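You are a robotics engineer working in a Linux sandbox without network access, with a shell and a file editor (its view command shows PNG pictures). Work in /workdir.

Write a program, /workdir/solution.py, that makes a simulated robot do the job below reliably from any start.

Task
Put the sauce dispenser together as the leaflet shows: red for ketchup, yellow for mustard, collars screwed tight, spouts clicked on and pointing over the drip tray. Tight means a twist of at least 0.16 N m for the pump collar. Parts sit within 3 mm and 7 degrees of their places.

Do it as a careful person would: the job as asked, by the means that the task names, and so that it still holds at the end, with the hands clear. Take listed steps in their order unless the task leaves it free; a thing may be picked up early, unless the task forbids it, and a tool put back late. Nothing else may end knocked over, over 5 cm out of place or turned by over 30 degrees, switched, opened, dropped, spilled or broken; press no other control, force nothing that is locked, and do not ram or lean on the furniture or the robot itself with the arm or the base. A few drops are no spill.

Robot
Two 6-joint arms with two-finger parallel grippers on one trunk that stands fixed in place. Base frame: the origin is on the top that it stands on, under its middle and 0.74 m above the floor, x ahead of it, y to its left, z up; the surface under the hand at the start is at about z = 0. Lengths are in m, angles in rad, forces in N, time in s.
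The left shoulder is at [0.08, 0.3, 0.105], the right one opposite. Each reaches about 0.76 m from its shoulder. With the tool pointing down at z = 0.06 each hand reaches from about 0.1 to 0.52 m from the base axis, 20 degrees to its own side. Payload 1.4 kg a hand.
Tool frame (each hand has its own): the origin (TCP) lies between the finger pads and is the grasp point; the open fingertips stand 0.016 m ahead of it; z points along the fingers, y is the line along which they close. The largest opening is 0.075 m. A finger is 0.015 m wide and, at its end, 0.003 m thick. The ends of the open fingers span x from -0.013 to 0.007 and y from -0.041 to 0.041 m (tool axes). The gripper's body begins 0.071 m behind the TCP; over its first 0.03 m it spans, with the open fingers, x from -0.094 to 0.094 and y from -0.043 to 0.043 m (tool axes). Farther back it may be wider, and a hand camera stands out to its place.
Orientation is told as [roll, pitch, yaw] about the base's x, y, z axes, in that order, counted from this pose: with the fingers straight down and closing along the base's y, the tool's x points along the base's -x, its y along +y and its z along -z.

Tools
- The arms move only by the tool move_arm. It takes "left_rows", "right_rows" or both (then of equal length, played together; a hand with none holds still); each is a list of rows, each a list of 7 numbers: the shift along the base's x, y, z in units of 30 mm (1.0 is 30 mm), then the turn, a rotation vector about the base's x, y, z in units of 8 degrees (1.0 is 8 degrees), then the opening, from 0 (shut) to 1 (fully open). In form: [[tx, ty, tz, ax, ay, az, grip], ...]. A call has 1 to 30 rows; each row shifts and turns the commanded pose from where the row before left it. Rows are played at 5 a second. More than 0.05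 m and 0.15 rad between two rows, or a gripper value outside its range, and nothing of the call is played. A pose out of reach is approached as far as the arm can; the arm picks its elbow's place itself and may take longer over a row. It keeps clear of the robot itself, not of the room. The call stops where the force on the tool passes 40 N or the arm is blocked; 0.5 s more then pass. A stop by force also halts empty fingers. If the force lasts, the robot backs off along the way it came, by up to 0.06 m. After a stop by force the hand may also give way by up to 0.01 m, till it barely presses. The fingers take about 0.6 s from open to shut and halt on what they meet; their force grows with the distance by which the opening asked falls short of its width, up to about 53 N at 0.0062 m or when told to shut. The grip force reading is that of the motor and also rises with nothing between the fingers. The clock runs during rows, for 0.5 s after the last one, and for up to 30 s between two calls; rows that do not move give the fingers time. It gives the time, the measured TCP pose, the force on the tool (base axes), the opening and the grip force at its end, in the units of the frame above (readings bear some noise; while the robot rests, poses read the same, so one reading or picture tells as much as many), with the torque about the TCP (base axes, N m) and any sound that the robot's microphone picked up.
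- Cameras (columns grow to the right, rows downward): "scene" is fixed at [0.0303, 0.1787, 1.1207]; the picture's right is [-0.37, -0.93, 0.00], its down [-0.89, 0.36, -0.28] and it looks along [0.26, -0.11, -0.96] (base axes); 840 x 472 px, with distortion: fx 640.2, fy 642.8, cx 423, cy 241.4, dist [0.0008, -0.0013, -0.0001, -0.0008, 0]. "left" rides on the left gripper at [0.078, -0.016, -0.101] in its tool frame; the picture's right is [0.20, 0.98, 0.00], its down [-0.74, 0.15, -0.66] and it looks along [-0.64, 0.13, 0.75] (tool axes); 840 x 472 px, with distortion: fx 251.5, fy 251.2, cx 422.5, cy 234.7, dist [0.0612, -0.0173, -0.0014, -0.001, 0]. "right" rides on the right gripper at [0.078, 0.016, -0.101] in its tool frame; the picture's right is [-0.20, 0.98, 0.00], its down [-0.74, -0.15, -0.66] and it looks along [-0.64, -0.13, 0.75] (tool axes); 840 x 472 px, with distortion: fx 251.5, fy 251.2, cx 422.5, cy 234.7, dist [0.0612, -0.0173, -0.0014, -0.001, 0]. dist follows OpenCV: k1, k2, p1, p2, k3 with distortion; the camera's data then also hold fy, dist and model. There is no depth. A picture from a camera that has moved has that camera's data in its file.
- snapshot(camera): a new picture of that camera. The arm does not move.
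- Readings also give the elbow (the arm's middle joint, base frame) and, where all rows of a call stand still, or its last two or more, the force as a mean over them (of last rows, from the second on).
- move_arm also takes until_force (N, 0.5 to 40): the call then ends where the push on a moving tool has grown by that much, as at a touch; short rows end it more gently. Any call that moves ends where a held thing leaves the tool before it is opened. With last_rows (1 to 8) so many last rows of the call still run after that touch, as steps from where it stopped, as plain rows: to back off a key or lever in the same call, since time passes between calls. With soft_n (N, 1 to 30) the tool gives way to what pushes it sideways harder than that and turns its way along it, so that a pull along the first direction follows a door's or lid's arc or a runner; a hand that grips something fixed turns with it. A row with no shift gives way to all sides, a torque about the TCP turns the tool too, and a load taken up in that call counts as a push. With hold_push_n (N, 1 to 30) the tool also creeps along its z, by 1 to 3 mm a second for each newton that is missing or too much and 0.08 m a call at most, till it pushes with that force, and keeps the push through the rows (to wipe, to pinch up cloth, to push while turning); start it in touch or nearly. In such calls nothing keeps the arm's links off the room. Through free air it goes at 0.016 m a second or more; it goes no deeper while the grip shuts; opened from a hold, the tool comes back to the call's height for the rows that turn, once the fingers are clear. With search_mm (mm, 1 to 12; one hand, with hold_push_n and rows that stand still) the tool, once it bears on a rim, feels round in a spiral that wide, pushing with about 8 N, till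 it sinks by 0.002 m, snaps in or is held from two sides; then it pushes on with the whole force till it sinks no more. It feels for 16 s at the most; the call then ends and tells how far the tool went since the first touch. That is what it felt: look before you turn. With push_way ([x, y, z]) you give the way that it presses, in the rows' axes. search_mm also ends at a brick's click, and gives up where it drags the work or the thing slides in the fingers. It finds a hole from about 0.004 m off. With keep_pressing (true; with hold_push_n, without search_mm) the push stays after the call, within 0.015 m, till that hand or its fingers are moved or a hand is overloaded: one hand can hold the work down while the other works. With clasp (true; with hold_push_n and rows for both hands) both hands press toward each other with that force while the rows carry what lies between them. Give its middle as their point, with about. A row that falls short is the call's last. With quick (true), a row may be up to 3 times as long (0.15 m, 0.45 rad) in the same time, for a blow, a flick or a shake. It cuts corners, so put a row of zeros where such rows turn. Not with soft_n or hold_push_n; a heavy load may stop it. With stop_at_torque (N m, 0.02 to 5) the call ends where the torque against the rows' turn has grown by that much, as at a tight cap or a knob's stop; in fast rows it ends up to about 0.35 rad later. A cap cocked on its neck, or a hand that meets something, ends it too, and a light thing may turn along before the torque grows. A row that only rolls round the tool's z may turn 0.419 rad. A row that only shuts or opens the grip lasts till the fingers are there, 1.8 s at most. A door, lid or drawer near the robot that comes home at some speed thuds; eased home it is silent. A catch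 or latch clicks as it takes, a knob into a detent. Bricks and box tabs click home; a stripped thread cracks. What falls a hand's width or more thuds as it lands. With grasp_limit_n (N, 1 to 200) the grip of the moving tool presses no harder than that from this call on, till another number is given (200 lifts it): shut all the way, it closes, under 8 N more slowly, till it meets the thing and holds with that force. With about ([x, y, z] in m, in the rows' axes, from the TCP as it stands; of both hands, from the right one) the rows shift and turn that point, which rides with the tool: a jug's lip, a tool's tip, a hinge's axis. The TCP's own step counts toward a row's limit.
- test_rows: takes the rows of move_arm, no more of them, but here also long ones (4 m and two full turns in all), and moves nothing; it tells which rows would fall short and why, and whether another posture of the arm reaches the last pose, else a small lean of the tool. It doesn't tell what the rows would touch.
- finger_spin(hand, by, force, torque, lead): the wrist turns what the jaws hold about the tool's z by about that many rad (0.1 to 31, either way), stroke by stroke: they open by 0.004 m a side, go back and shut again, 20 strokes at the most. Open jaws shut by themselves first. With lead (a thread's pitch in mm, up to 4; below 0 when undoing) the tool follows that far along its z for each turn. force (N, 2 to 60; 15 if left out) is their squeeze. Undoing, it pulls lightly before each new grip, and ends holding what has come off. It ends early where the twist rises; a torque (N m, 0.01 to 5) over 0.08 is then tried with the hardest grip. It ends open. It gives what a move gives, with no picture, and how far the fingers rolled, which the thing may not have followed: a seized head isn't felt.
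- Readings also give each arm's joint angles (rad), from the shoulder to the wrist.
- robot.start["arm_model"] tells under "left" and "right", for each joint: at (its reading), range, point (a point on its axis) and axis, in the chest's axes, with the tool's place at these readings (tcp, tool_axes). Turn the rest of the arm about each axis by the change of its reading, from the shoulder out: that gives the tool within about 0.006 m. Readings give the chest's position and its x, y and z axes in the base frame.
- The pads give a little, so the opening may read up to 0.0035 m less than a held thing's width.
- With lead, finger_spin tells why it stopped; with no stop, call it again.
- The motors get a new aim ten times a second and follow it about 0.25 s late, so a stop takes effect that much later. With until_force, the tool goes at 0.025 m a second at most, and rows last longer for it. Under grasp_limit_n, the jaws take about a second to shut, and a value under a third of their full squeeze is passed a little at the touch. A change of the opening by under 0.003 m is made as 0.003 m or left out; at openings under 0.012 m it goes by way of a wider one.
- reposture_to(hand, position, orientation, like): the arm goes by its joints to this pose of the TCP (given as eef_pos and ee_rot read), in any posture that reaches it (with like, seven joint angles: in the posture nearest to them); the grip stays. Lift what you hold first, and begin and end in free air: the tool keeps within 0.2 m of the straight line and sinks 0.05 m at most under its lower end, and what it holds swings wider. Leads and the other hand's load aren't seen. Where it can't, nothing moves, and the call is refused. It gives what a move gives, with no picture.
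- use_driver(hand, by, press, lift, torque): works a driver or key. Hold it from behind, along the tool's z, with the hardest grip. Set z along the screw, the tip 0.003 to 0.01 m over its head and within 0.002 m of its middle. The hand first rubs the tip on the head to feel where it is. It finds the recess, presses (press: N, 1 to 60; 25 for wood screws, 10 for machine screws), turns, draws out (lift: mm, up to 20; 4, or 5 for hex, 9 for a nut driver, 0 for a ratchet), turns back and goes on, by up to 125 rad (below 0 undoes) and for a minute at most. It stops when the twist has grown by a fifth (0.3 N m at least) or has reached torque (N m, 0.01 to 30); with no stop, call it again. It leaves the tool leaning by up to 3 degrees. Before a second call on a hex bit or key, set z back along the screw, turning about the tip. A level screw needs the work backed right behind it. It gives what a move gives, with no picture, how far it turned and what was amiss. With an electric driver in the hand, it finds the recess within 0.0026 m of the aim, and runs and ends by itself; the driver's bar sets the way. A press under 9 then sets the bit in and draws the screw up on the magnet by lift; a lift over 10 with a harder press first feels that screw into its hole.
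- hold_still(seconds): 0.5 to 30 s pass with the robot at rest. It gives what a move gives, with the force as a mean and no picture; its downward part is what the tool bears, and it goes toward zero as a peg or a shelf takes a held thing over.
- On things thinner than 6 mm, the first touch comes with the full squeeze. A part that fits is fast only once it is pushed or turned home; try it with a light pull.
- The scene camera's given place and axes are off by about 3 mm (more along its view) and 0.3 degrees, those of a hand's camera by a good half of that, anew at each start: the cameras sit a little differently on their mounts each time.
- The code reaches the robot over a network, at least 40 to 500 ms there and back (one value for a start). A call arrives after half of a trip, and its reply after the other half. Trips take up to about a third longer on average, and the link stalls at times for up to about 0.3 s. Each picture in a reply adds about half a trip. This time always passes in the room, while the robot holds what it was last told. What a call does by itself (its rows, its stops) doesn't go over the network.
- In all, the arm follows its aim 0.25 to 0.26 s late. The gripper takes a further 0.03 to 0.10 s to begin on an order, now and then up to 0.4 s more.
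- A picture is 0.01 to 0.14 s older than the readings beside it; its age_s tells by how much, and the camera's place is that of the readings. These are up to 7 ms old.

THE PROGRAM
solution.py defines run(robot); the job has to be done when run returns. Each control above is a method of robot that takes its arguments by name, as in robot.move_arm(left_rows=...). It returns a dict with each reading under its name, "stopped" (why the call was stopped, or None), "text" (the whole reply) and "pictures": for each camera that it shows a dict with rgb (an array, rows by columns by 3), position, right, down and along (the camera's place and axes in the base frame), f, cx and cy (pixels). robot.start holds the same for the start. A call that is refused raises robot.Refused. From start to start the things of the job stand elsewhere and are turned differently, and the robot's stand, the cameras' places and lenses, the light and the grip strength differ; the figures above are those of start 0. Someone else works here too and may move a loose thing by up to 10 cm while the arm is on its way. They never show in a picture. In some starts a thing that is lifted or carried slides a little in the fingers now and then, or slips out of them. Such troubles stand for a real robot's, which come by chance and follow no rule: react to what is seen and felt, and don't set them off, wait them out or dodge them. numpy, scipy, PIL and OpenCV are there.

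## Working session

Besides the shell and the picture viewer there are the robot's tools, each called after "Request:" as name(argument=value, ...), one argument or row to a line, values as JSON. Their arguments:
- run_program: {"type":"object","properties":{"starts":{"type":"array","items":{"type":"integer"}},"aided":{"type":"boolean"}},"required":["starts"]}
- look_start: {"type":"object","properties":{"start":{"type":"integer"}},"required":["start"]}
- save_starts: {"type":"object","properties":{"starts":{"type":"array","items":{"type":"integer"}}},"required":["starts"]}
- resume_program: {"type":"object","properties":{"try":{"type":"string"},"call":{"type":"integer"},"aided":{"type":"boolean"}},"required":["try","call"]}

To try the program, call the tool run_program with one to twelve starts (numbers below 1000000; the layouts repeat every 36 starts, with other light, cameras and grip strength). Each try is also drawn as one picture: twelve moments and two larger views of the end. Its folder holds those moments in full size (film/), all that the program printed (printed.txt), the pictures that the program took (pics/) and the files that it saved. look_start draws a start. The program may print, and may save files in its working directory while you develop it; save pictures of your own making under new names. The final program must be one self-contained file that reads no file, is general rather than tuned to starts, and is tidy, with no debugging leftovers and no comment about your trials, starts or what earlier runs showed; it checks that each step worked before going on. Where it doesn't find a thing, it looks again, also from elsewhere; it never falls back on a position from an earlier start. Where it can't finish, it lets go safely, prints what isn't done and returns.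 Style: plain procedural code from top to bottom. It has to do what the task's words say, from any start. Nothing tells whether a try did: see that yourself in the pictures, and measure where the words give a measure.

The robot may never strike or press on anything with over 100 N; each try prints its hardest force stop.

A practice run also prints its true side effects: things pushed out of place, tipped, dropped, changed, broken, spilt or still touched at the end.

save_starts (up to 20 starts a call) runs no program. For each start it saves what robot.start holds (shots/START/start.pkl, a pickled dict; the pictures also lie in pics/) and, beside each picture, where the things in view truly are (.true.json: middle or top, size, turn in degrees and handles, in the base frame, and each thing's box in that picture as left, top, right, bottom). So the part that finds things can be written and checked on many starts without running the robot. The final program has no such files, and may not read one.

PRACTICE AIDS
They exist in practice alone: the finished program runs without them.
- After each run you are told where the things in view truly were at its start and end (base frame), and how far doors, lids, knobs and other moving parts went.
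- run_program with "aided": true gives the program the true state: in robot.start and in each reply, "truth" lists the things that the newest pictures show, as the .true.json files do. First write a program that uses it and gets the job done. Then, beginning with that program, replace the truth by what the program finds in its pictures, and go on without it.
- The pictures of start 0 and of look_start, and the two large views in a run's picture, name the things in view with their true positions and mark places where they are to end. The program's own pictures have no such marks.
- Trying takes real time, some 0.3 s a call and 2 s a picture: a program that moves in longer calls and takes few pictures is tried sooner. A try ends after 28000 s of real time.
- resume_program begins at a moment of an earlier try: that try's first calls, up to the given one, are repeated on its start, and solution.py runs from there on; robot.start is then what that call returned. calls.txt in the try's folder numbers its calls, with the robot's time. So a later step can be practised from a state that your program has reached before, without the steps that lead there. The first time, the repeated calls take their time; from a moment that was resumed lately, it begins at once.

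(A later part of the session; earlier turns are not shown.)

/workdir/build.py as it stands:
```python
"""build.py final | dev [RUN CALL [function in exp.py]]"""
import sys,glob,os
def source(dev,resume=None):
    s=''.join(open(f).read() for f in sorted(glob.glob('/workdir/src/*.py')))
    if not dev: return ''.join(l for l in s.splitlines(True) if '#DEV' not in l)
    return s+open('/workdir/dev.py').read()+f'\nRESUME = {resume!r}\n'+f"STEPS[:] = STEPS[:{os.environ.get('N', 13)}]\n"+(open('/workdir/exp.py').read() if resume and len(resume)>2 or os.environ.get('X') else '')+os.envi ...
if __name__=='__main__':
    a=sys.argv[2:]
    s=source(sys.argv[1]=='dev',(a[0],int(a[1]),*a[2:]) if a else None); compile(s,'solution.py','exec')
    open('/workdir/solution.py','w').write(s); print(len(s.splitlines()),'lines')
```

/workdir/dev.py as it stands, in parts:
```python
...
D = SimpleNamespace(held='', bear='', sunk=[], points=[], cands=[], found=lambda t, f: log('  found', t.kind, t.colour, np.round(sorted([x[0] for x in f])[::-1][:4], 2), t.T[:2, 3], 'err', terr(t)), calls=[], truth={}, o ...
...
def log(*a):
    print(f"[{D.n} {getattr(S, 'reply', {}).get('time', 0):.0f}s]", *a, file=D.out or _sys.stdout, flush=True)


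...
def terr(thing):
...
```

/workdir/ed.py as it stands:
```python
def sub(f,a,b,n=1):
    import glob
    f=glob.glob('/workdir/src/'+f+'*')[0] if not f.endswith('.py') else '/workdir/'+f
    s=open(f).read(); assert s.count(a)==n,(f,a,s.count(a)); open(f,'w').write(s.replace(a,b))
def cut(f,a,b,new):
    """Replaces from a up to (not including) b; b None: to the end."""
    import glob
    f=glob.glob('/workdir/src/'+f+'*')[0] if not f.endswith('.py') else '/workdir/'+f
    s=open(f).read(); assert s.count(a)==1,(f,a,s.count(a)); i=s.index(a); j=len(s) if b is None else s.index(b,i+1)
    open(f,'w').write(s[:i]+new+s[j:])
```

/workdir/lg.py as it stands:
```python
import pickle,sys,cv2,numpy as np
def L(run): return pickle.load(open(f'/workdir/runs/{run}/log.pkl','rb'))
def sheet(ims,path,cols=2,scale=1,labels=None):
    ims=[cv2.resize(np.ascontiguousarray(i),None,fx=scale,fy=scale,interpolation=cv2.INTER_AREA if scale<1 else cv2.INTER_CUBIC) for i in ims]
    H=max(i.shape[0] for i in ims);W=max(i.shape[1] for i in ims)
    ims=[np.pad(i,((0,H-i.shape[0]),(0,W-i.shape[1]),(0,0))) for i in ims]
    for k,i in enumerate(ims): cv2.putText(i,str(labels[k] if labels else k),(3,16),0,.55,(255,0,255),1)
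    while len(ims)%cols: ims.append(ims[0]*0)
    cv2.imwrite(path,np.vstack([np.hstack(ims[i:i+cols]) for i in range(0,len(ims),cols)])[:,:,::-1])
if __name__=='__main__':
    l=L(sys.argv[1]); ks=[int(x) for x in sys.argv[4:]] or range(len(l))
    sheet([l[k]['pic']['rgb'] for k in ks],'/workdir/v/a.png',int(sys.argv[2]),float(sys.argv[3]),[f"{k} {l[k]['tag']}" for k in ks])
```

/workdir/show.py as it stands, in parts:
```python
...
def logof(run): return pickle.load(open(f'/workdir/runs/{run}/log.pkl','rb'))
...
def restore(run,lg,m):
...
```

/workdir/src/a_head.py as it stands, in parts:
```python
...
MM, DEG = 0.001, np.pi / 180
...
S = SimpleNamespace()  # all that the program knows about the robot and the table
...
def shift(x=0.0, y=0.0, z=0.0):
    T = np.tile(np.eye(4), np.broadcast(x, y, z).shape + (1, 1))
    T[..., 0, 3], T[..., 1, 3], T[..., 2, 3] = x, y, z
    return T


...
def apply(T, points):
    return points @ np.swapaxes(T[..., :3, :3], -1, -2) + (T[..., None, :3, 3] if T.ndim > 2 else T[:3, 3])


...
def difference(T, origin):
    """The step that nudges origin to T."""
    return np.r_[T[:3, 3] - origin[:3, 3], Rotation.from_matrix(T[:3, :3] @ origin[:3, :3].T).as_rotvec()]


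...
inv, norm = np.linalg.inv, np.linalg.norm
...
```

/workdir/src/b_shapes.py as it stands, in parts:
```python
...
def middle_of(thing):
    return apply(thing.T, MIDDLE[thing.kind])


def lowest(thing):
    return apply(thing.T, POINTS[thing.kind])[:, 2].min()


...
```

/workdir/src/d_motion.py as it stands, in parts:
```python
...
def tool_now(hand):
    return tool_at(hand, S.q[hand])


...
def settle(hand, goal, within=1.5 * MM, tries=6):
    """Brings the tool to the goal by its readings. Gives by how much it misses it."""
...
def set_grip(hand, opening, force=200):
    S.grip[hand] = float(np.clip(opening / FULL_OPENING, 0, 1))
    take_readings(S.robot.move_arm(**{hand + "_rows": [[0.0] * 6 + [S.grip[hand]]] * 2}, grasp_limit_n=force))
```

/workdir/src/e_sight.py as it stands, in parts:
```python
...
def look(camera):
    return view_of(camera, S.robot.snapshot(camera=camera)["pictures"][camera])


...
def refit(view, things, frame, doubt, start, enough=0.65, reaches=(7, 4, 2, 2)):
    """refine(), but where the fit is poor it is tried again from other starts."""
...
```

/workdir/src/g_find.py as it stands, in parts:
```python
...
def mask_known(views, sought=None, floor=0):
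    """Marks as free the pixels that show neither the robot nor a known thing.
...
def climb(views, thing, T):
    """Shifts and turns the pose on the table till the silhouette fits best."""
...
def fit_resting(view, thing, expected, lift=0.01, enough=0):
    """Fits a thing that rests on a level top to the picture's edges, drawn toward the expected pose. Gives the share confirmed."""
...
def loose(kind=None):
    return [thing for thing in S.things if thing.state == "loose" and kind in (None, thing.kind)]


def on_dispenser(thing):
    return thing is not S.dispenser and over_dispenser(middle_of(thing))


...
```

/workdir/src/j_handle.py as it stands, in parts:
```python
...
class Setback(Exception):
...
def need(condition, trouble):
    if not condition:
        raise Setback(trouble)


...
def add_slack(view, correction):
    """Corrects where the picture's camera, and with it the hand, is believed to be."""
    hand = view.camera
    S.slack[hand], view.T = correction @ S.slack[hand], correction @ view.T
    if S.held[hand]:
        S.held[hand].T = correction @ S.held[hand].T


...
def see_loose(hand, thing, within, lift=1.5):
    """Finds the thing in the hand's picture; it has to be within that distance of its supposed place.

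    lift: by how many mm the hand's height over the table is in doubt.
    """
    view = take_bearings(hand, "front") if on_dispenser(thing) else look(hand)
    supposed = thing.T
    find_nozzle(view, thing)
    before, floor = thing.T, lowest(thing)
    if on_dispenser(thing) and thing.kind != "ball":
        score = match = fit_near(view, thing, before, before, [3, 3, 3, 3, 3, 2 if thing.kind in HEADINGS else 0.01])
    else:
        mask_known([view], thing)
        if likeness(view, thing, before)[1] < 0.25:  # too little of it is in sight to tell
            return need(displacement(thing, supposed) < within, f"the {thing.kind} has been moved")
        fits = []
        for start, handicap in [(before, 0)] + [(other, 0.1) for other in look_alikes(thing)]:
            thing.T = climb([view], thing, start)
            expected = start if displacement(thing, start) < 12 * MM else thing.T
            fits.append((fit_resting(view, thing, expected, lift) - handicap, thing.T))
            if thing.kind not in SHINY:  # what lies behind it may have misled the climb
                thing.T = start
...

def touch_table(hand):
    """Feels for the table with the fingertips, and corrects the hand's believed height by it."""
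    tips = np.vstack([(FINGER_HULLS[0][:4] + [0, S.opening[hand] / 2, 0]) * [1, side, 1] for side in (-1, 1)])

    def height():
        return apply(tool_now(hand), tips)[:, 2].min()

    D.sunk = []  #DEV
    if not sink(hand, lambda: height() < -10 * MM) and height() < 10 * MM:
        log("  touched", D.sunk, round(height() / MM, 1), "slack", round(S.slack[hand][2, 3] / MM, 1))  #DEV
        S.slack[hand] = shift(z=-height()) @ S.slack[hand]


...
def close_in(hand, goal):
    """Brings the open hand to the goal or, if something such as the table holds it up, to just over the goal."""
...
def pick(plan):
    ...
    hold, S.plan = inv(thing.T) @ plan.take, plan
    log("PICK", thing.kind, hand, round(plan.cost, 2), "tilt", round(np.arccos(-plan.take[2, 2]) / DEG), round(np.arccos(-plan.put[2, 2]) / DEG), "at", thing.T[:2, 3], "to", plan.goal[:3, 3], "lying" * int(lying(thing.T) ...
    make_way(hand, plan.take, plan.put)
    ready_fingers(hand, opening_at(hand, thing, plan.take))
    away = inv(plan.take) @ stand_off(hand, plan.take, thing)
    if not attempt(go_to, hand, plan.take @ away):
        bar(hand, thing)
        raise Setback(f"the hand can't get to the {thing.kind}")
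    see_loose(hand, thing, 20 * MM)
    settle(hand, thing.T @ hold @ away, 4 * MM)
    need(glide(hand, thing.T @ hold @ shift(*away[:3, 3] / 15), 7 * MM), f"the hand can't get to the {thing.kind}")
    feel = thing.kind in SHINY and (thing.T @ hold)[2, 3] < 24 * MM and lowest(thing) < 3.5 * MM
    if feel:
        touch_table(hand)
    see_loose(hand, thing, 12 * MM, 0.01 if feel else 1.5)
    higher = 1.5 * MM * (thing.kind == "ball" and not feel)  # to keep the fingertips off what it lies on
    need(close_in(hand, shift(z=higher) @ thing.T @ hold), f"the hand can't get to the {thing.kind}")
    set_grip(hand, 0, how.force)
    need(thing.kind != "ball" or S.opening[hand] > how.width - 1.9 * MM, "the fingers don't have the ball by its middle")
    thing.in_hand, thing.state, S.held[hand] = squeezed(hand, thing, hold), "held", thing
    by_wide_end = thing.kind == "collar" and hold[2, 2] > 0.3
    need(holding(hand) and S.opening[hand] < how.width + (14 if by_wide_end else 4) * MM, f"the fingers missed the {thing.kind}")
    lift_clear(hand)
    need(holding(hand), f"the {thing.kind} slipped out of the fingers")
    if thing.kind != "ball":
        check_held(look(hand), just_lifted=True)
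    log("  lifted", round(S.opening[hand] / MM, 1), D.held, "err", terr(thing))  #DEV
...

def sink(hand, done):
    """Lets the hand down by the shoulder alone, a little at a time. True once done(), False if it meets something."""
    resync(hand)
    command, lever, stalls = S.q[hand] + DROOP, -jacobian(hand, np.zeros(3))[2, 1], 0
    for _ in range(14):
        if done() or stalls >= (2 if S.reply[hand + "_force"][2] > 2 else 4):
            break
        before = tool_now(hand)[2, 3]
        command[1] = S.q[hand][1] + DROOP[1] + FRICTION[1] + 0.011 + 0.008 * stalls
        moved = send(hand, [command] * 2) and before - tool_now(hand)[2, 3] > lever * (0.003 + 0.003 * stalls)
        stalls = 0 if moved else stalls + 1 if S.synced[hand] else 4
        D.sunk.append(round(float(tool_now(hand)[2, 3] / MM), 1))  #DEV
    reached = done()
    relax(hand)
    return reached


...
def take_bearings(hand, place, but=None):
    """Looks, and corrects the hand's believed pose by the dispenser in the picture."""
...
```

```bash
cd /workdir && cat src/d_motion.py; awk '/dropped for a test/{f=1} f' runs/055_start170/dbg.txt | head -70 | cut -c1-190
```

```text
# ---------------------------------------------------------------- moving

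def read_pose(reply, hand):
    axes = Rotation.from_euler("xyz", reply[hand + "_ee_rot"]).as_matrix()
    return pose(reply[hand + "_eef_pos"], axes) @ DOWN


def take_readings(reply):
    S.reply = reply
    S.snaps += "snap" in reply["text"] or "click" in reply["text"]
    S.thuds += "thud" in reply["text"]
    for hand in SIDE:
        S.q[hand] = solve_joints(hand, read_pose(reply, hand))
        S.opening[hand] = reply[hand + "_opening"]
        if S.held[hand]:
            S.held[hand].T = tool_now(hand) @ S.held[hand].in_hand


def begin(robot):
    S.robot, S.snaps, S.thuds, S.scene_error, S.room = robot, 0, 0, np.zeros(6), np.ones(MAP_SIZE)
    S.things, S.missing = [], [new_thing(*wanted) for wanted in WANTED]
    S.ghosts, S.barred, S.failed = [], [], []
    S.dispenser = S.missing[0]
    S.q, S.opening, S.held, S.synced = {}, {}, dict.fromkeys(SIDE), dict.fromkeys(SIDE, False)
    S.grip = dict.fromkeys(SIDE, 1.0)
    S.kick = {hand: np.array([KICK, KICK]) for hand in SIDE}
    S.calibration = {hand: np.zeros(15) for hand in SIDE}
    S.slack = {hand: np.eye(4) for hand in SIDE}  # what the last picture showed of an arm's remaining error
    take_readings(robot.start)
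    S.home, S.command = dict(S.q), dict(S.q)
    S.mount = {hand: inv(read_pose(robot.start, hand)) @ camera_pose(robot.start["pictures"][hand]) for hand in SIDE}


def tool_now(hand):
    return tool_at(hand, S.q[hand])


def rows_through(hand, commands):
    """Rows of move_arm that take the commanded joint angles through the given ones."""
    rows, before = [], S.command[hand]
    for q in np.clip(commands, JOINT_LOW + 0.004, JOINT_HIGH - 0.004):
        for count in range(1, 200):
            poses = links(hand, np.linspace(before, q, count + 1))[-1]
            shifts = np.diff(poses[:, :3, 3], axis=0)
            turns = Rotation.from_matrix(poses[1:, :3, :3] @ np.swapaxes(poses[:-1, :3, :3], 1, 2)).as_rotvec()
            if norm(shifts, axis=1).max() < 0.048 and norm(turns, axis=1).max() < 0.145:
                break
        rows += np.c_[shifts / 0.03, turns / (8 * DEG), [S.grip[hand]] * count].tolist()
        before = q
    S.command[hand] = before
    return rows


def send(hand, commands, **options):
    """Plays joint commands. False if the call was cut short; the command is then no longer known."""
    rows = rows_through(hand, commands)
    for k in range(0, len(rows), 30):
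        take_readings(S.robot.move_arm(**{hand + "_rows": rows[k:k + 30]}, **options))
        astray = k + 30 >= len(rows) and abs(S.q[hand] - S.command[hand]).max() > 0.35
        if S.reply["stopped"] or "would meet" in S.reply["text"] or astray:
            S.command, S.synced = dict(S.q), dict.fromkeys(SIDE, False)
            return False
    return True


def resync(hand):
    """Where the command isn't known: commands the pose that the hand has."""
    if S.synced[hand]:
        return
    q = np.clip(S.q[hand], JOINT_LOW + 0.05, JOINT_HIGH - 0.05)
    T = links(hand, q)[-1]
    angles = Rotation.from_matrix((T @ inv(DOWN))[:3, :3]).as_euler("xyz")
    try:
        take_readings(S.robot.reposture_to(hand=hand, position=T[:3, 3].tolist(), orientation=angles.tolist(),
                                           like=S.reply[hand + "_joint angles"]))
    except S.robot.Refused:
        return
    S.command[hand], S.synced[hand] = q, True


def leading(hand, path):
    """Commands for a path of joint readings, each leading its joint by the friction."""
    before, lead, commands = S.q[hand], np.zeros(6), []
    for q in path:
        moving = abs(q - before) > 2.5e-3
        lead = np.where(moving, np.sign(q - before) * FRICTION, lead)
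        before = np.where(moving, q, before)
        commands.append(q + lead)
    return np.array(commands + commands[-1:]) + DROOP


def follow(hand, path):
    """Moves along a path of joint readings. The last command lies where friction holds the joints best."""
    resync(hand)
    return send(hand, [*leading(hand, path), path[-1] + DROOP])


def relax(hand):
    resync(hand)
    send(hand, [S.q[hand] + DROOP])


def line_to(hand, goal, step=12 * MM):
    """Joint readings along the straight line to the goal, or None if it leaves the arm's reach."""
    start = tool_now(hand)
    whole = difference(goal, start)
    count = int(max(norm(whole[:3]) / step, norm(whole[3:]) / (6 * step))) + 1
    path = joints_for(hand, np.array([nudged(start, whole * min(k / (count - 0.6), 1)) for k in range(1, count + 1)]))
    return path if joint_room(path).min() > -0.03 else None


def glide(hand, goal, step=12 * MM):
    path = line_to(hand, goal, step)
    return path is not None and follow(hand, path)


def pulse(hand, steps):
    """Jogs joints by small steps: a short command past their stiction, then back to rest."""
    resync(hand)
    start, way = S.q[hand], np.sign(steps)
    which = (way > 0).astype(int), np.arange(6)
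    rest = start + DROOP + steps
    send(hand, [rest + way * S.kick[hand][which], rest])
    short = (start + steps - S.q[hand]) * way
    S.kick[hand][which] = np.clip(S.kick[hand][which] + np.clip(0.8 * short, -4e-3, 4e-3), 0.6 * KICK, 1.6 * KICK)


JOINT_SETS = [list(joints) for n in (1, 2, 3, 4) for joints in combinations(range(6), n)]


def trim(hand, goal, point, weights):
    """Brings a point of the tool nearer to where the goal pose has it, by the joints that do so most surely.

    weights (6x6) says how much each part of the error matters.
    """
    J = weights @ jacobian(hand, point)
    wanted = weights @ difference(goal @ shift(*point), tool_now(hand) @ shift(*point))
    options = []
    for joints in JOINT_SETS:
        steps = np.zeros(6)
        steps[joints] = np.linalg.lstsq(J[:, joints], wanted, rcond=None)[0]
        scatter = norm(J, axis=0) * (steps != 0) * (JUMP + 0.2 * abs(steps))
        options.append((norm(J @ steps - wanted) ** 2 + 0.5 * scatter @ scatter, steps))
    steps = min(options, key=lambda option: option[0])[1]
    pulse(hand, steps * min(1, 0.03 / abs(steps).max()))


def settle(hand, goal, within=1.5 * MM, tries=6):
    """Brings the tool to the goal by its readings. Gives by how much it misses it."""
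    weights = np.diag([1, 1, 1, 0.03, 0.03, 0.03])
    for attempt in range(tries + 1):
        miss = norm(weights @ difference(goal, tool_now(hand)))
        if miss < within * (1 + 0.15 * attempt) or attempt == tries:
            return miss
        S.synced[hand] &= attempt != 3
        if miss > 9 * MM:
            glide(hand, goal)
        else:
            trim(hand, goal, np.zeros(3), weights)


def set_grip(hand, opening, force=200):
    S.grip[hand] = float(np.clip(opening / FULL_OPENING, 0, 1))
    take_readings(S.robot.move_arm(**{hand + "_rows": [[0.0] * 6 + [S.grip[hand]]] * 2}, grasp_limit_n=force))

[628 918s] SETBACK dropped for a test
[653 956s]   found collar None [1.14] [0.327 0.118] err [-0.6 -2.9  0.9]
[653 956s] PICK collar left 3.64 tilt 44 66 at [0.327 0.118] to [0.353 0.182 0.102] lying
[659 972s]     refit collar [0.51 0.56 0.58 0.6  0.61 0.58 0.58 0.6  0.54]
[659 972s]   loose collar 0.61 0.61 [-0.481  1.293  1.78 ] err [ 0.2 -2.7  1.9]
[663 977s]     refit dispenser [0.64 0.63 0.62 0.64 0.49 0.36 0.35 0.33]
[663 977s]   loose collar 0.66 0.66 [ 0.196  0.267 -0.412] err [ 0.6 -2.5  2. ]
[670 984s]   miss [ 3.776 -0.744 -2.514]
[678 993s]   miss [  2.194  -1.726 -11.383]
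[686 1001s]   miss [  2.515  -0.524 -11.412]
[687 1002s] SETBACK the hand can't get to the collar
[690 1005s] PICK collar left 4.99 tilt 35 87 at [0.326 0.119] to [0.353 0.182 0.102] lying
[693 1009s]   loose collar 0.72 0.72 [-0.797  0.579 -1.05 ] err [-0.3 -1.6  1.5]
[696 1012s]   loose collar 0.75 0.75 [ 0.086 -0.005 -0.906] err [-0.2 -1.7  0.5]
[703 1019s]   miss [ 1.128  0.403 -4.673]
[710 1026s]   miss [ 0.494  0.714 -4.671]
[713 1030s]     slid? 0.66 0.72 [-0.351  0.078  0.506  0.313 -0.175  0.201]
[713 1030s]   lifted 47.3 held 0.59 0.66 [-0.741  0.45   1.042  0.017  0.03   0.146] err [-0.  -0.5 -0.6]
[716 1039s]     refit dispenser [0.]
[716 1039s] bear 0.00 [ 0.  0.  0. -0.  0. -0.]
[716 1039s] SETBACK the dispenser is no longer where it was
[718 1042s] SETBACK no room to set the collar down
[745 1089s]     refit dispenser [0.08 0.13 0.09 0.11 0.1  0.08 0.08 0.14 0.12]
[745 1089s]     refit dispenser [0.4  0.43 0.35 0.47 0.38]
[745 1089s]     refit dispenser [0.38 0.47 0.31 0.45 0.39 0.41 0.35 0.33 0.38]
[745 1089s]   found dispenser None [1.48 1.48] [0.306 0.133] err [ 0.1 -2.6  0.  -0.4]
[745 1089s] PICK collar left 1.44 tilt 27 27 at [0.353 0.182] to [0.353 0.182 0.102] 
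[749 1103s]     refit collar [0.24 0.28 0.78 0.27 0.34 0.45 0.29 0.3  0.26]
[749 1103s]   loose collar 0.78 0.78 [ 0.641 -0.159  5.386] err [ 1.5 -2.8 -0.2]
[753 1108s]   loose collar 0.66 0.66 [-0.606  0.433  0.18 ] err [ 0.9 -2.4 -0.1]
[755 1110s]   miss [-1.511  0.582  0.425]
[757 1112s]   lifted 47.3 held 0.67 0.66 [-0.318  0.177  0.085  0.332  0.728  0.043] err [-0.4 -2.2  0. ]
[759 1116s]   rod [-0.526 -1.597] 7
[759 1116s]   high bear 0.83 [ 1.543 -0.658  0.265 -0.195  0.456  0.149] held 0.76 0.82 [ 0.019  0.03   0.165 -0.201 -0.758 -0.006] rel (array([-1.9,  0.1, -0.4]), 1) aim [0. 0. 0.]
[774 1129s]   lined 2 8 0.8 bear 0.83 [ 1.728 -0.945  0.186 -0.063  0.343  0.131] held 0.73 0.74 [-0.071  0.048  0.195 -0.047 -0.218  0.   ] rel (array([-1.3,  0.2, -0.2]), 0)
[779 1134s]   sunk False [181.0, 180.8, 180.0, 177.8] [  8.565  -2.868 -10.62 ] [  1.903  -0.794 -10.62 ]
[781 1136s]   high bear 0.76 [ 1.913 -0.969  0.015 -0.028  0.188  0.191] held 0.78 0.78 [ 0.136 -0.024  0.036 -0.098 -0.397 -0.001] rel (array([-0.7, -0.1, -0.5]), 2) aim [-1.401 -1.509 -6. 
[825 1172s]   lined 7 32 5.4 bear 0.83 [ 1.453 -1.169 -0.025 -0.015  0.324  0.133] held 0.71 0.78 [ 0.125  0.061 -0.006 -0.122 -0.5    0.006] rel (array([-1.5,  1.1, -0.1]), 1)
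[825 1172s] SETBACK the collar can't be lined up
[836 1189s]   set down [47.8, 44.7, 44.4, 44.2] [0.159 0.003 0.003]
[861 1226s]   found collar None [1.54] [0.162 0.011] err [ 1.3  1.3 -0. ]
[861 1226s] PICK collar left 1.3 tilt 21 21 at [0.162 0.011] to [0.353 0.182 0.102] 
[867 1241s]     refit collar [0.04 0.02 0.04 0.04 0.03 0.04 0.05 0.04]
[867 1241s]   loose collar 0.59 0.5 [-18.859  65.494   0.   ] err [ 0.4 -5.2  0. ]
[867 1241s] SETBACK the collar has been moved
[893 1280s]   found collar None [1.49 1.11] [0.144 0.081] err [ 1.1 -1.  -0. ]
[893 1280s] PICK collar left 1.68 tilt 36 36 at [0.144 0.081] to [0.353 0.182 0.102] 
[897 1288s]   loose collar 0.58 0.74 [ 1.904 -4.651  0.   ] err [ 3.1 -5.7  0. ]
[901 1292s]   loose collar 0.51 0.72 [-1.135  0.044  0.   ] err [ 1.9 -5.6  0. ]
[904 1296s]   miss [-0.15  0.53 -1.53]
[907 1299s]   lifted 48.1 held 0.76 0.81 [-0.336  0.599  0.32   0.118  0.477 -0.001] err [ 0.4 -5.5  0.2]
[910 1310s]   rod [0.418 0.314] 12
[910 1310s]   high bear 0.74 [ 1.403 -1.949 -0.176 -0.131  0.503  0.111] held 0.80 0.78 [-0.108  0.079  0.072 -0.007  0.201  0.003] rel (array([-1.5,  1.1, -0. ]), 1) aim [0. 0. 0.]
[918 1317s]   lined 1 2 0.6 bear 0.75 [ 1.278 -2.507 -0.155  0.02   0.376  0.049] held 0.71 0.79 [-0.302  0.45   0.033 -0.835 -0.903  0.01 ] rel (array([-0.8,  0.9, -0.1]), 1)
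[922 1321s]   sunk False [182.4, 182.2, 181.5] [ 5.629 -2.398  0.549] [-0.138 -0.412  0.549]
[924 1322s]   high bear 0.72 [ 1.086 -3.096 -0.259 -0.008  0.377  0.045] held 0.72 0.80 [-0.264  0.448  0.024 -0.901 -1.052  0.01 ] rel (array([-0.7,  0.2, -0. ]), 1) aim [ 3.209 -0.783  0.4
[928 1325s]     slid? 0.68 0.8 [ 0.434 -0.167  0.071 -0.845 -0.972  0.006]
[928 1325s]   lined 1 1 0.8 bear 0.72 [ 1.429 -2.904 -0.241  0.01   0.332 -0.   ] held 0.68 0.80 [-0.283  0.456  0.007 -0.845 -0.972  0.006] rel (array([-1.2,  0.4,  0. ]), 1)
[932 1329s]   sunk False [182.1, 181.7, 181.0] [ 9.48  -2.151  0.102] [ 3.798 -1.137  0.102]
[934 1330s]   high bear 0.72 [ 1.176 -2.348 -0.056  0.014  0.358  0.073] held 0.78 0.76 [-0.043  0.103  0.045 -0.246 -0.306  0.002] rel (array([-1. ,  0.7,  0.7]), 1) aim [0.094 2.093 0.044]
[942 1337s]   lined 1 4 0.9 bear 0.71 [ 1.532 -2.34  -0.616 -0.007  0.335  0.036] held 0.77 0.76 [-0.128  0.161  0.082 -0.175 -0.196 -0.001] rel (array([-0.7,  1. ,  0.8]), 0)
[946 1341s]   sunk False [184.0, 183.2, 181.9] [ 7.059 -0.502  1.103] [0.49  1.665 1.103]
[948 1342s]   high bear 0.73 [ 0.893 -2.759 -0.482 -0.048  0.469 -0.028] held 0.79 0.79 [-0.09   0.159  0.054 -0.25  -0.314 -0.003] rel (array([-1.3,  0.9,  0.2]), 1) aim [-2.606 -0.429  1.0
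[951 1345s]   lined 0 0 1.0 bear 0.74 [ 1.403 -2.582 -0.278 -0.007  0.322 -0.022] held 0.78 0.77 [-0.165  0.211  0.091 -0.174 -0.244  0.002] rel (array([-0.9,  0.3,  0.2]), 0)
[957 1351s]   sunk False [186.3, 183.2, 182.9, 182.0, 181.1] [ 7.708 -3.35   0.284] [-3.223 -0.326  0.284]
[959 1352s]   high bear 0.71 [ 1.047 -2.893 -0.267 -0.065  0.409 -0.003] held 0.80 0.79 [-0.162  0.206  0.086 -0.223 -0.318  0.002] rel (array([-0.8,  0.8,  0.4]), 1) aim [ 0.837 -3.016  0.2
[966 1358s]   lined 1 3 0.4 bear 0.75 [ 0.945 -3.056 -0.486  0.012  0.342 -0.034] held 0.79 0.75 [-0.189  0.219  0.081 -0.185 -0.334  0.002] rel (array([-1. ,  0.2,  0.4]), 0)
[970 1361s]   sunk False [182.9, 182.2, 181.9] [ 7.387 -4.968  0.906] [ 1.002 -3.23   0.906]
[972 1363s]   high bear 0.70 [ 1.156 -3.242 -0.102 -0.022  0.392 -0.051] held 0.81 0.79 [-0.175  0.237  0.088 -0.22  -0.352  0.002] rel (array([-1.1,  0.2,  0.4]), 1) aim [-2.695  3.484  0.9
[981 1370s]   lined 2 4 0.3 bear 0.71 [ 1.044 -3.577 -0.442  0.006  0.299 -0.018] held 0.83 0.77 [-0.193  0.247  0.086 -0.222 -0.358 -0.006] rel (array([-1.2,  0.5,  0.8]), 1)
```

```bash
cd /workdir && cat > t20.py <<'EOF'
from show import *
for run in ('055_start164','050_start128','052_start143','044_start71'):
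    lg=logof(run)
    for m in lg['views']:
        if m['tag']!='loose': continue
        bs=[t for t in m['things'] if t.kind=='ball' and t.state=='loose' and t.T[2,3]>.005 and norm(t.T[:3,3]-m['T'][:3,3])<.2]
        if not bs: continue
        v=restore(run,lg,m); b=bs[0]; rest=loose('rest')
        if not rest: print('no rest'); continue
        rest=rest[0]; e0=terr(b); p0=middle_of(b)
        motion,match=refit(v,[rest],rest.T,[6,6,5,.5,.5,3],np.zeros(6))
        d=difference(motion@rest.T,rest.T)/[MM,MM,MM,DEG,DEG,DEG]
        v.T=inv(motion)@v.T; mask_known([v],b); b.T=climb([v],b,b.T); mt=fit_resting(v,b,b.T,0.01)
        print(run,m['n'],'rest',round(match,2),d.round(1),'ball err',e0,'->',terr(b),round(mt,2),'ball moved in hand frame',((apply(motion,middle_of(b))-p0)/MM).round(1))
EOF
python3 t20.py
```

```text
055_start164 199 rest 0.73 [ 0.3 -0.9  0.9 -0.2  0.   0.7] ball err [-1.1 -0.1 -0.5] -> [-2.3 -0.  -0.5] 0.55 ball moved in hand frame [-0.5 -0.4  1. ]
055_start164 203 rest 0.8 [-0.2 -1.4  1.3 -0.3  0.1  0.4] ball err [-2.8  0.1 -0.5] -> [-2.7  0.1 -0.5] 0.61 ball moved in hand frame [ 0.2 -1.   1.4]
[0 0s]     refit rest [0.12 0.95 0.95 0.95 0.95 0.95 0.34 0.95 0.39]
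055_start164 219 rest 0.95 [-6.6  0.1 -5.7  0.1  0.1  0.3] ball err [-147.8   42.1   13.5] -> [-150.7   40.6   13.5] 0.17 ball moved in hand frame [-9.3 -1.2 -5.8]
[0 0s]     refit rest [0.27 0.91 0.54 0.91 0.91 0.91 0.91 0.39 0.64]
055_start164 230 rest 0.91 [-7.2  2.1 -1.1  0.   0.  -0.9] ball err [-147.8   42.1   13.5] -> [-147.8   42.1   13.5] 0.0 ball moved in hand frame [-7.7  1.5 -1.1]
[0 0s]     refit rest [0.34 0.93 0.93 0.93 0.93 0.93 0.93 0.93 0.94]
055_start164 253 rest 0.94 [-6.1  1.4 -5.1 -0.2 -0.1  0.3] ball err [-147.7   42.2   13.5] -> [-148.6   42.1   13.5] 0.17 ball moved in hand frame [-6.9  1.5 -4.9]
050_start128 203 rest 0.71 [ 1.2 -0.3  1.2 -0.2 -0.   0.5] ball err [ 1.1 -1.6 -0.5] -> [-1.5 -1.  -0.5] 0.65 ball moved in hand frame [-1.2  0.6  1.3]
050_start128 208 rest 0.82 [ 0.6 -0.9  1.5 -0.2  0.1  0.4] ball err [ 0.4 -1.7 -0.5] -> [-1.1 -1.2 -0.5] 0.6 ball moved in hand frame [-0.7 -0.2  1.5]
052_start143 249 rest 0.84 [-1.  -2.2 -1.7  0.  -0.1 -0. ] ball err [-3.3 -0.6 -0.5] -> [-3.6 -2.  -0.5] 0.48 ball moved in hand frame [-1.3 -3.5 -1.7]
[0 0s]     refit rest [0.51 0.76 0.92 0.87 0.71 0.93 0.49 0.64 0.55]
052_start143 259 rest 0.93 [-0.7  0.1 -1.9 -0.2 -1.  -0. ] ball err [-3.3 -0.6 -0.5] -> [-3.  -2.4 -0.5] 0.48 ball moved in hand frame [-0.8 -1.6 -1.6]
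052_start143 293 rest 0.86 [-1.5 -0.8 -2.4  0.  -0.   0.2] ball err [-4.9 -1.1 -0.5] -> [-1.7 -0.9 -0.5] 0.61 ball moved in hand frame [ 1.8 -0.5 -2.4]
052_start143 297 rest 0.83 [-1.7 -0.4 -2.5  0.  -0.   0.3] ball err [-6.6 -0.6 -0.5] -> [-2.8 -0.1 -0.5] 0.45 ball moved in hand frame [ 2.3  0.2 -2.5]
044_start71 230 rest 0.91 [-0.4 -1.2 -2.9 -0.1 -0.4  0.2] ball err [-2.6 -0.2 -0.5] -> [-0.7 -2.2 -0.5] 0.63 ball moved in hand frame [ 1.6 -3.2 -2.8]
[0 0s]     refit rest [0.6  0.86 0.9  0.73 0.9  0.78 0.69 0.74 0.43]
044_start71 241 rest 0.9 [-0.9  1.9 -0.4 -0.3 -1.2  0.3] ball err [-2.6 -0.2 -0.5] -> [-2.1 -3.6 -0.5] 0.34 ball moved in hand frame [-0.6 -1.3  0. ]
044_start71 266 rest 0.94 [-1.9  0.3 -2.5  0.  -0.1  0.7] ball err [-4.3 -0.7 -0.5] -> [-0.9 -1.  -0.5] 0.72 ball moved in hand frame [ 2.   0.1 -2.5]
044_start71 270 rest 0.85 [-1.9  0.6 -2.4 -0.  -0.1  0.7] ball err [-5.7  0.2 -0.5] -> [-2.  -0.4 -0.5] 0.48 ball moved in hand frame [ 2.2  0.2 -2.4]
```

```bash
cd /workdir && cat > e.py <<'EOF'
from ed import *
sub('j_', '''    view = take_bearings(hand, "front") if on_dispenser(thing) else look(hand)
    supposed = thing.T
''', '''    view = take_bearings(hand, "front") if on_dispenser(thing) else look(hand)
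    for rest in loose("rest") if thing.kind == "ball" and lowest(thing) > 3.5 * MM else []:  # its edges tell the hand's height
        motion, match = refit(view, [rest], rest.T, [6, 6, 5, 0.5, 0.5, 3], np.zeros(6))
        log("  rest", round(match, 2), difference(motion @ rest.T, rest.T)[:3] / MM)  #DEV
        if match > 0.55 and norm(difference(motion @ rest.T, rest.T)[:3]) < 15 * MM:
            add_slack(view, inv(motion))
            lift = 0.3
    supposed = thing.T
''')
sub('j_', '''def touch_table(hand):
    """Feels for the table with the fingertips, and corrects the hand's believed height by it."""
''', '''def touch_table(hand, thing, eye):
    """Feels for the table with the fingertips, and corrects by it the hand's height and the place of the thing seen from eye."""
''')
sub('j_', '''        S.slack[hand] = shift(z=-height()) @ S.slack[hand]
''', '''        ray = middle_of(thing) - eye
        thing.T = shift(*ray[:2] / ray[2] * height()) @ thing.T
        S.slack[hand] = shift(z=-height()) @ S.slack[hand]
''')
sub('j_', '''    see_loose(hand, thing, 20 * MM)
    settle(hand, thing.T @ hold @ away, 4 * MM)
''', '''    see_loose(hand, thing, 20 * MM)
    eye = (tool_now(hand) @ S.mount[hand])[:3, 3]
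    settle(hand, thing.T @ hold @ away, 4 * MM)
''')
sub('j_', '        touch_table(hand)\n', '        touch_table(hand, thing, eye)\n')
sub('j_', '''    higher = 1.5 * MM * (thing.kind == "ball" and not feel)  # to keep the fingertips off what it lies on
    need(close_in(hand, shift(z=higher) @ thing.T @ hold), f"the hand can't get to the {thing.kind}")
    set_grip(hand, 0, how.force)
''', '''    higher = MM * (thing.kind == "ball" and not feel)  # to keep the fingertips off what it lies on
    need(close_in(hand, shift(z=higher) @ thing.T @ hold), f"the hand can't get to the {thing.kind}")
    if thing.kind == "ball":  # it shoots away from a hasty or shallow grip
        need(norm((thing.T @ hold - tool_now(hand))[:3, 3]) < (3 + 0.4 * len(S.failed)) * MM, "the hand can't get to the ball")
        set_grip(hand, 0, 7)
    set_grip(hand, 0, how.force)
''')
EOF
python3 e.py && grep -n "touch_table" src/*.py && grep -h -A8 "PICK ball" runs/05[0-5]*/dbg.txt | grep " miss " | sed 's/.*miss//; s/[][]//g' | awk '{print sqrt($1*$1+$2*$2+$3*$3)}' | sort -n | awk '{a[NR]=$1} END{print NR, a[int(NR*.5)], a[int(NR*.9)], a[int(NR*.97)], a[NR]}'; grep -n "def lookouts" -B40 -A60 src/h_calib.py | sed -n 1,10p
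```

```text
src/j_handle.py:149:def touch_table(hand, thing, eye):
src/j_handle.py:215:        touch_table(hand, thing, eye)
89 1.32985 1.79908 1.97125 3.26953
59-        return nudged(camera_at(view.camera, view.q, x[at:at + 15]), x[first["views"] + 6 * k:][:6])
60-
61-    for reach in reaches:
62-        blocks, matches = [], []
63-        for k, view in enumerate(views):
64-            view.T = camera(k, x)
65-            columns = np.r_[first[view.camera] + np.arange(6 if view.camera == "scene" else 15), first["views"] + 6 * k + np.arange(6)]
66-            moves = np.array([difference(camera(k, x + 1e-5 * (np.arange(len(x)) == c)), view.T) for c in columns]).T / 1e-5
67-            within = min(reach, 3) if view.camera == "scene" else reach
68-            found = [(n, edge_terms(view, thing, thing.T[:3, 3], within)) for n, thing in enumerate(things)]
```

```bash
cd /workdir && grep -h " touched " runs/0[345]*/dbg.txt | sed 's/.*\] \(-\?[0-9.]*\) slack.*/\1/' | awk '{printf "%d\n", ($1<0?$1-0.5:$1+0.5)}' | sort -n | uniq -c | tr '\n' ';'; echo; grep -H -A4 " touched .*\] \([3-9]\|10\)\.[0-9] slack" runs/0[345]*/dbg.txt | cut -c6-170 | sed 's#/dbg.txt##' | head -40
```

```text
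      1 -7;      2 -6;      6 -5;      9 -4;     28 -3;     34 -2;     42 -1;     38 0;     14 1;      7 2;      5 3;      2 4;      2 6;      1 7;      1 9;      1 10;
037_start54:[207 405s]   touched [24.5, 20.6, 20.6, 20.3] 3.9 slack -0.5
037_start54-[208 405s]   loose ball 0.55 0.51 [-3.321  0.05  -0.   ] err [-1.7  0.4 -0.5]
037_start54-[209 407s]   miss [ 0.286 -0.667  1.269]
037_start54-[211 412s]   lifted 17.6 held 0.85 0.84 [ 0.314 -0.301 -0.219  0.163  0.204 -0.005] err [-0.9  0.4 35.2]
037_start54-[220 426s]   lined 1 2 0.4 bear 0.76 [-0.042 -0.254 -1.216 -0.158 -0.15  -0.122] held 0.85 0.84 [ 0.314 -0.301 -0.219  0.163  0.204 -0.005] rel (

037_start75:[247 390s]   touched [23.7, 20.2, 20.1, 20.0] 3.3 slack -0.6
037_start75-[248 390s]   loose ball 0.59 0.68 [-2.831  1.884 -0.   ] err [-1.  -1.8 -0.5]
037_start75-[249 391s]   miss [-0.256  0.166  1.645]
037_start75-[251 395s]   lifted 17.5 held 0.84 0.83 [ 0.378 -0.116 -0.303  0.007  0.219 -0.   ] err [-2.5  1.  29. ]
037_start75-[259 404s]   lined 1 2 0.6 bear 0.76 [ 0.101 -2.23   0.085 -0.036 -0.214 -0.029] held 0.84 0.83 [ 0.378 -0.116 -0.303  0.007  0.219 -0.   ] rel (

040_start43:[352 584s]   touched [23.7, 20.9, 20.4] 3.8 slack -0.3
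040_start43-[353 584s]   loose ball 0.4 0.37 [-3.445 -3.916  0.   ] err [-2.8 -4.3 -0.5]
040_start43-[356 587s]   miss [-0.678  1.684  0.207]
040_start43-[358 591s]   lifted 17.5 held 0.85 0.89 [-1.088  0.22   0.725 -0.198 -0.278 -0.004] err [-1.3 -5.5 40.7]
040_start43-[366 602s]   lined 1 1 0.9 bear 0.83 [-0.043  0.775 -0.204 -0.013 -0.069  0.061] held 0.85 0.89 [-1.088  0.22   0.725 -0.198 -0.278 -0.004] rel (

041_start79:[429 662s]   touched [25.5, 25.1, 22.5] 5.6 slack -0.5
041_start79-[430 662s]   loose ball 0.6 0.63 [-3.52   0.471 -0.   ] err [-5.1 -2.5 -0.5]
041_start79-[432 665s]   miss [-0.336 -0.338  0.736]
041_start79-[434 669s]   lifted 17.5 held 0.89 0.90 [-0.22   0.07   0.086 -0.04  -0.003  0.001] err [-4.4 -2.7 39.8]
041_start79-[443 683s]   lined 1 2 0.5 bear 0.85 [ 0.016  0.05  -1.09   0.316  0.131 -0.014] held 0.89 0.90 [-0.22   0.07   0.086 -0.04  -0.003  0.001] rel (

041_start97:[236 406s]   touched [24.5, 19.5, 19.5, 19.2] 3.0 slack -0.7
041_start97-[237 406s]   loose ball 0.65 0.68 [-2.685  0.596  0.   ] err [-0.8 -4.1 -0.5]
041_start97-[239 408s]   miss [-0.133 -0.423  1.327]
041_start97-[241 412s]   lifted 17.5 held 0.80 0.82 [ 0.16   0.145  0.013 -0.127  0.183 -0.   ] err [-0.6 -3.  28. ]
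041_start97-[249 424s]   lined 1 1 0.9 bear 0.74 [-0.49  -1.55  -1.202 -0.234 -0.209  0.007] held 0.80 0.82 [ 0.16   0.145  0.013 -0.127  0.183 -0.   ] rel (

045_start90:[210 339s]   touched [25.4, 23.5] 6.6 slack -0.5
045_start90-[211 339s]   loose ball 0.61 0.41 [-5.969  4.166  0.   ] err [-8.6  0.9 -0.5]
045_start90-[213 341s]   miss [-0.613  0.358  1.592]
045_start90-[215 344s]   lifted 17.5 held 0.86 0.85 [ 0.171 -0.117 -0.067  0.111  0.154 -0.002] err [-9.2  1.9 32.9]
045_start90-[223 355s]   lined 1 1 0.2 bear 0.75 [-0.295 -1.42  -1.301 -0.142 -0.141 -0.038] held 0.86 0.85 [ 0.171 -0.117 -0.067  0.111  0.154 -0.002] rel (

051_start129:[234 387s]   touched [25.1, 24.8] 8.8 slack 0.1
051_start129-[235 387s]   loose ball 0.59 0.45 [-7.836 -2.276  0.   ] err [-10.3  -0.6  -0.5]
051_start129-[237 389s]   miss [ 0.506 -0.436  0.946]
051_start129-[238 391s] SETBACK the fingers don't have the ball by its middle
```

```bash
cd /workdir && cat > e.py <<'EOF'
from ed import *
sub('j_', '''def sink(hand, done):''', '''def sink(hand, done, patience=2):''')
sub('j_', '''stalls >= (2 if S.reply''', '''stalls >= (patience if S.reply''')
sub('j_', '''    D.sunk = []  #DEV
    if not sink(hand, lambda: height() < -10 * MM) and height() < 10 * MM:
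''', '''    def meets_it(patience):
        return not sink(hand, lambda: height() < -10 * MM, patience)

    D.sunk = []  #DEV
    if meets_it(2) and (height() < 4 * MM or meets_it(4) and height() < 10 * MM):  # a stuck joint may pass for an early touch
''')
EOF
python3 e.py && N=5 python3 build.py dev
```

```text
2829 lines
```

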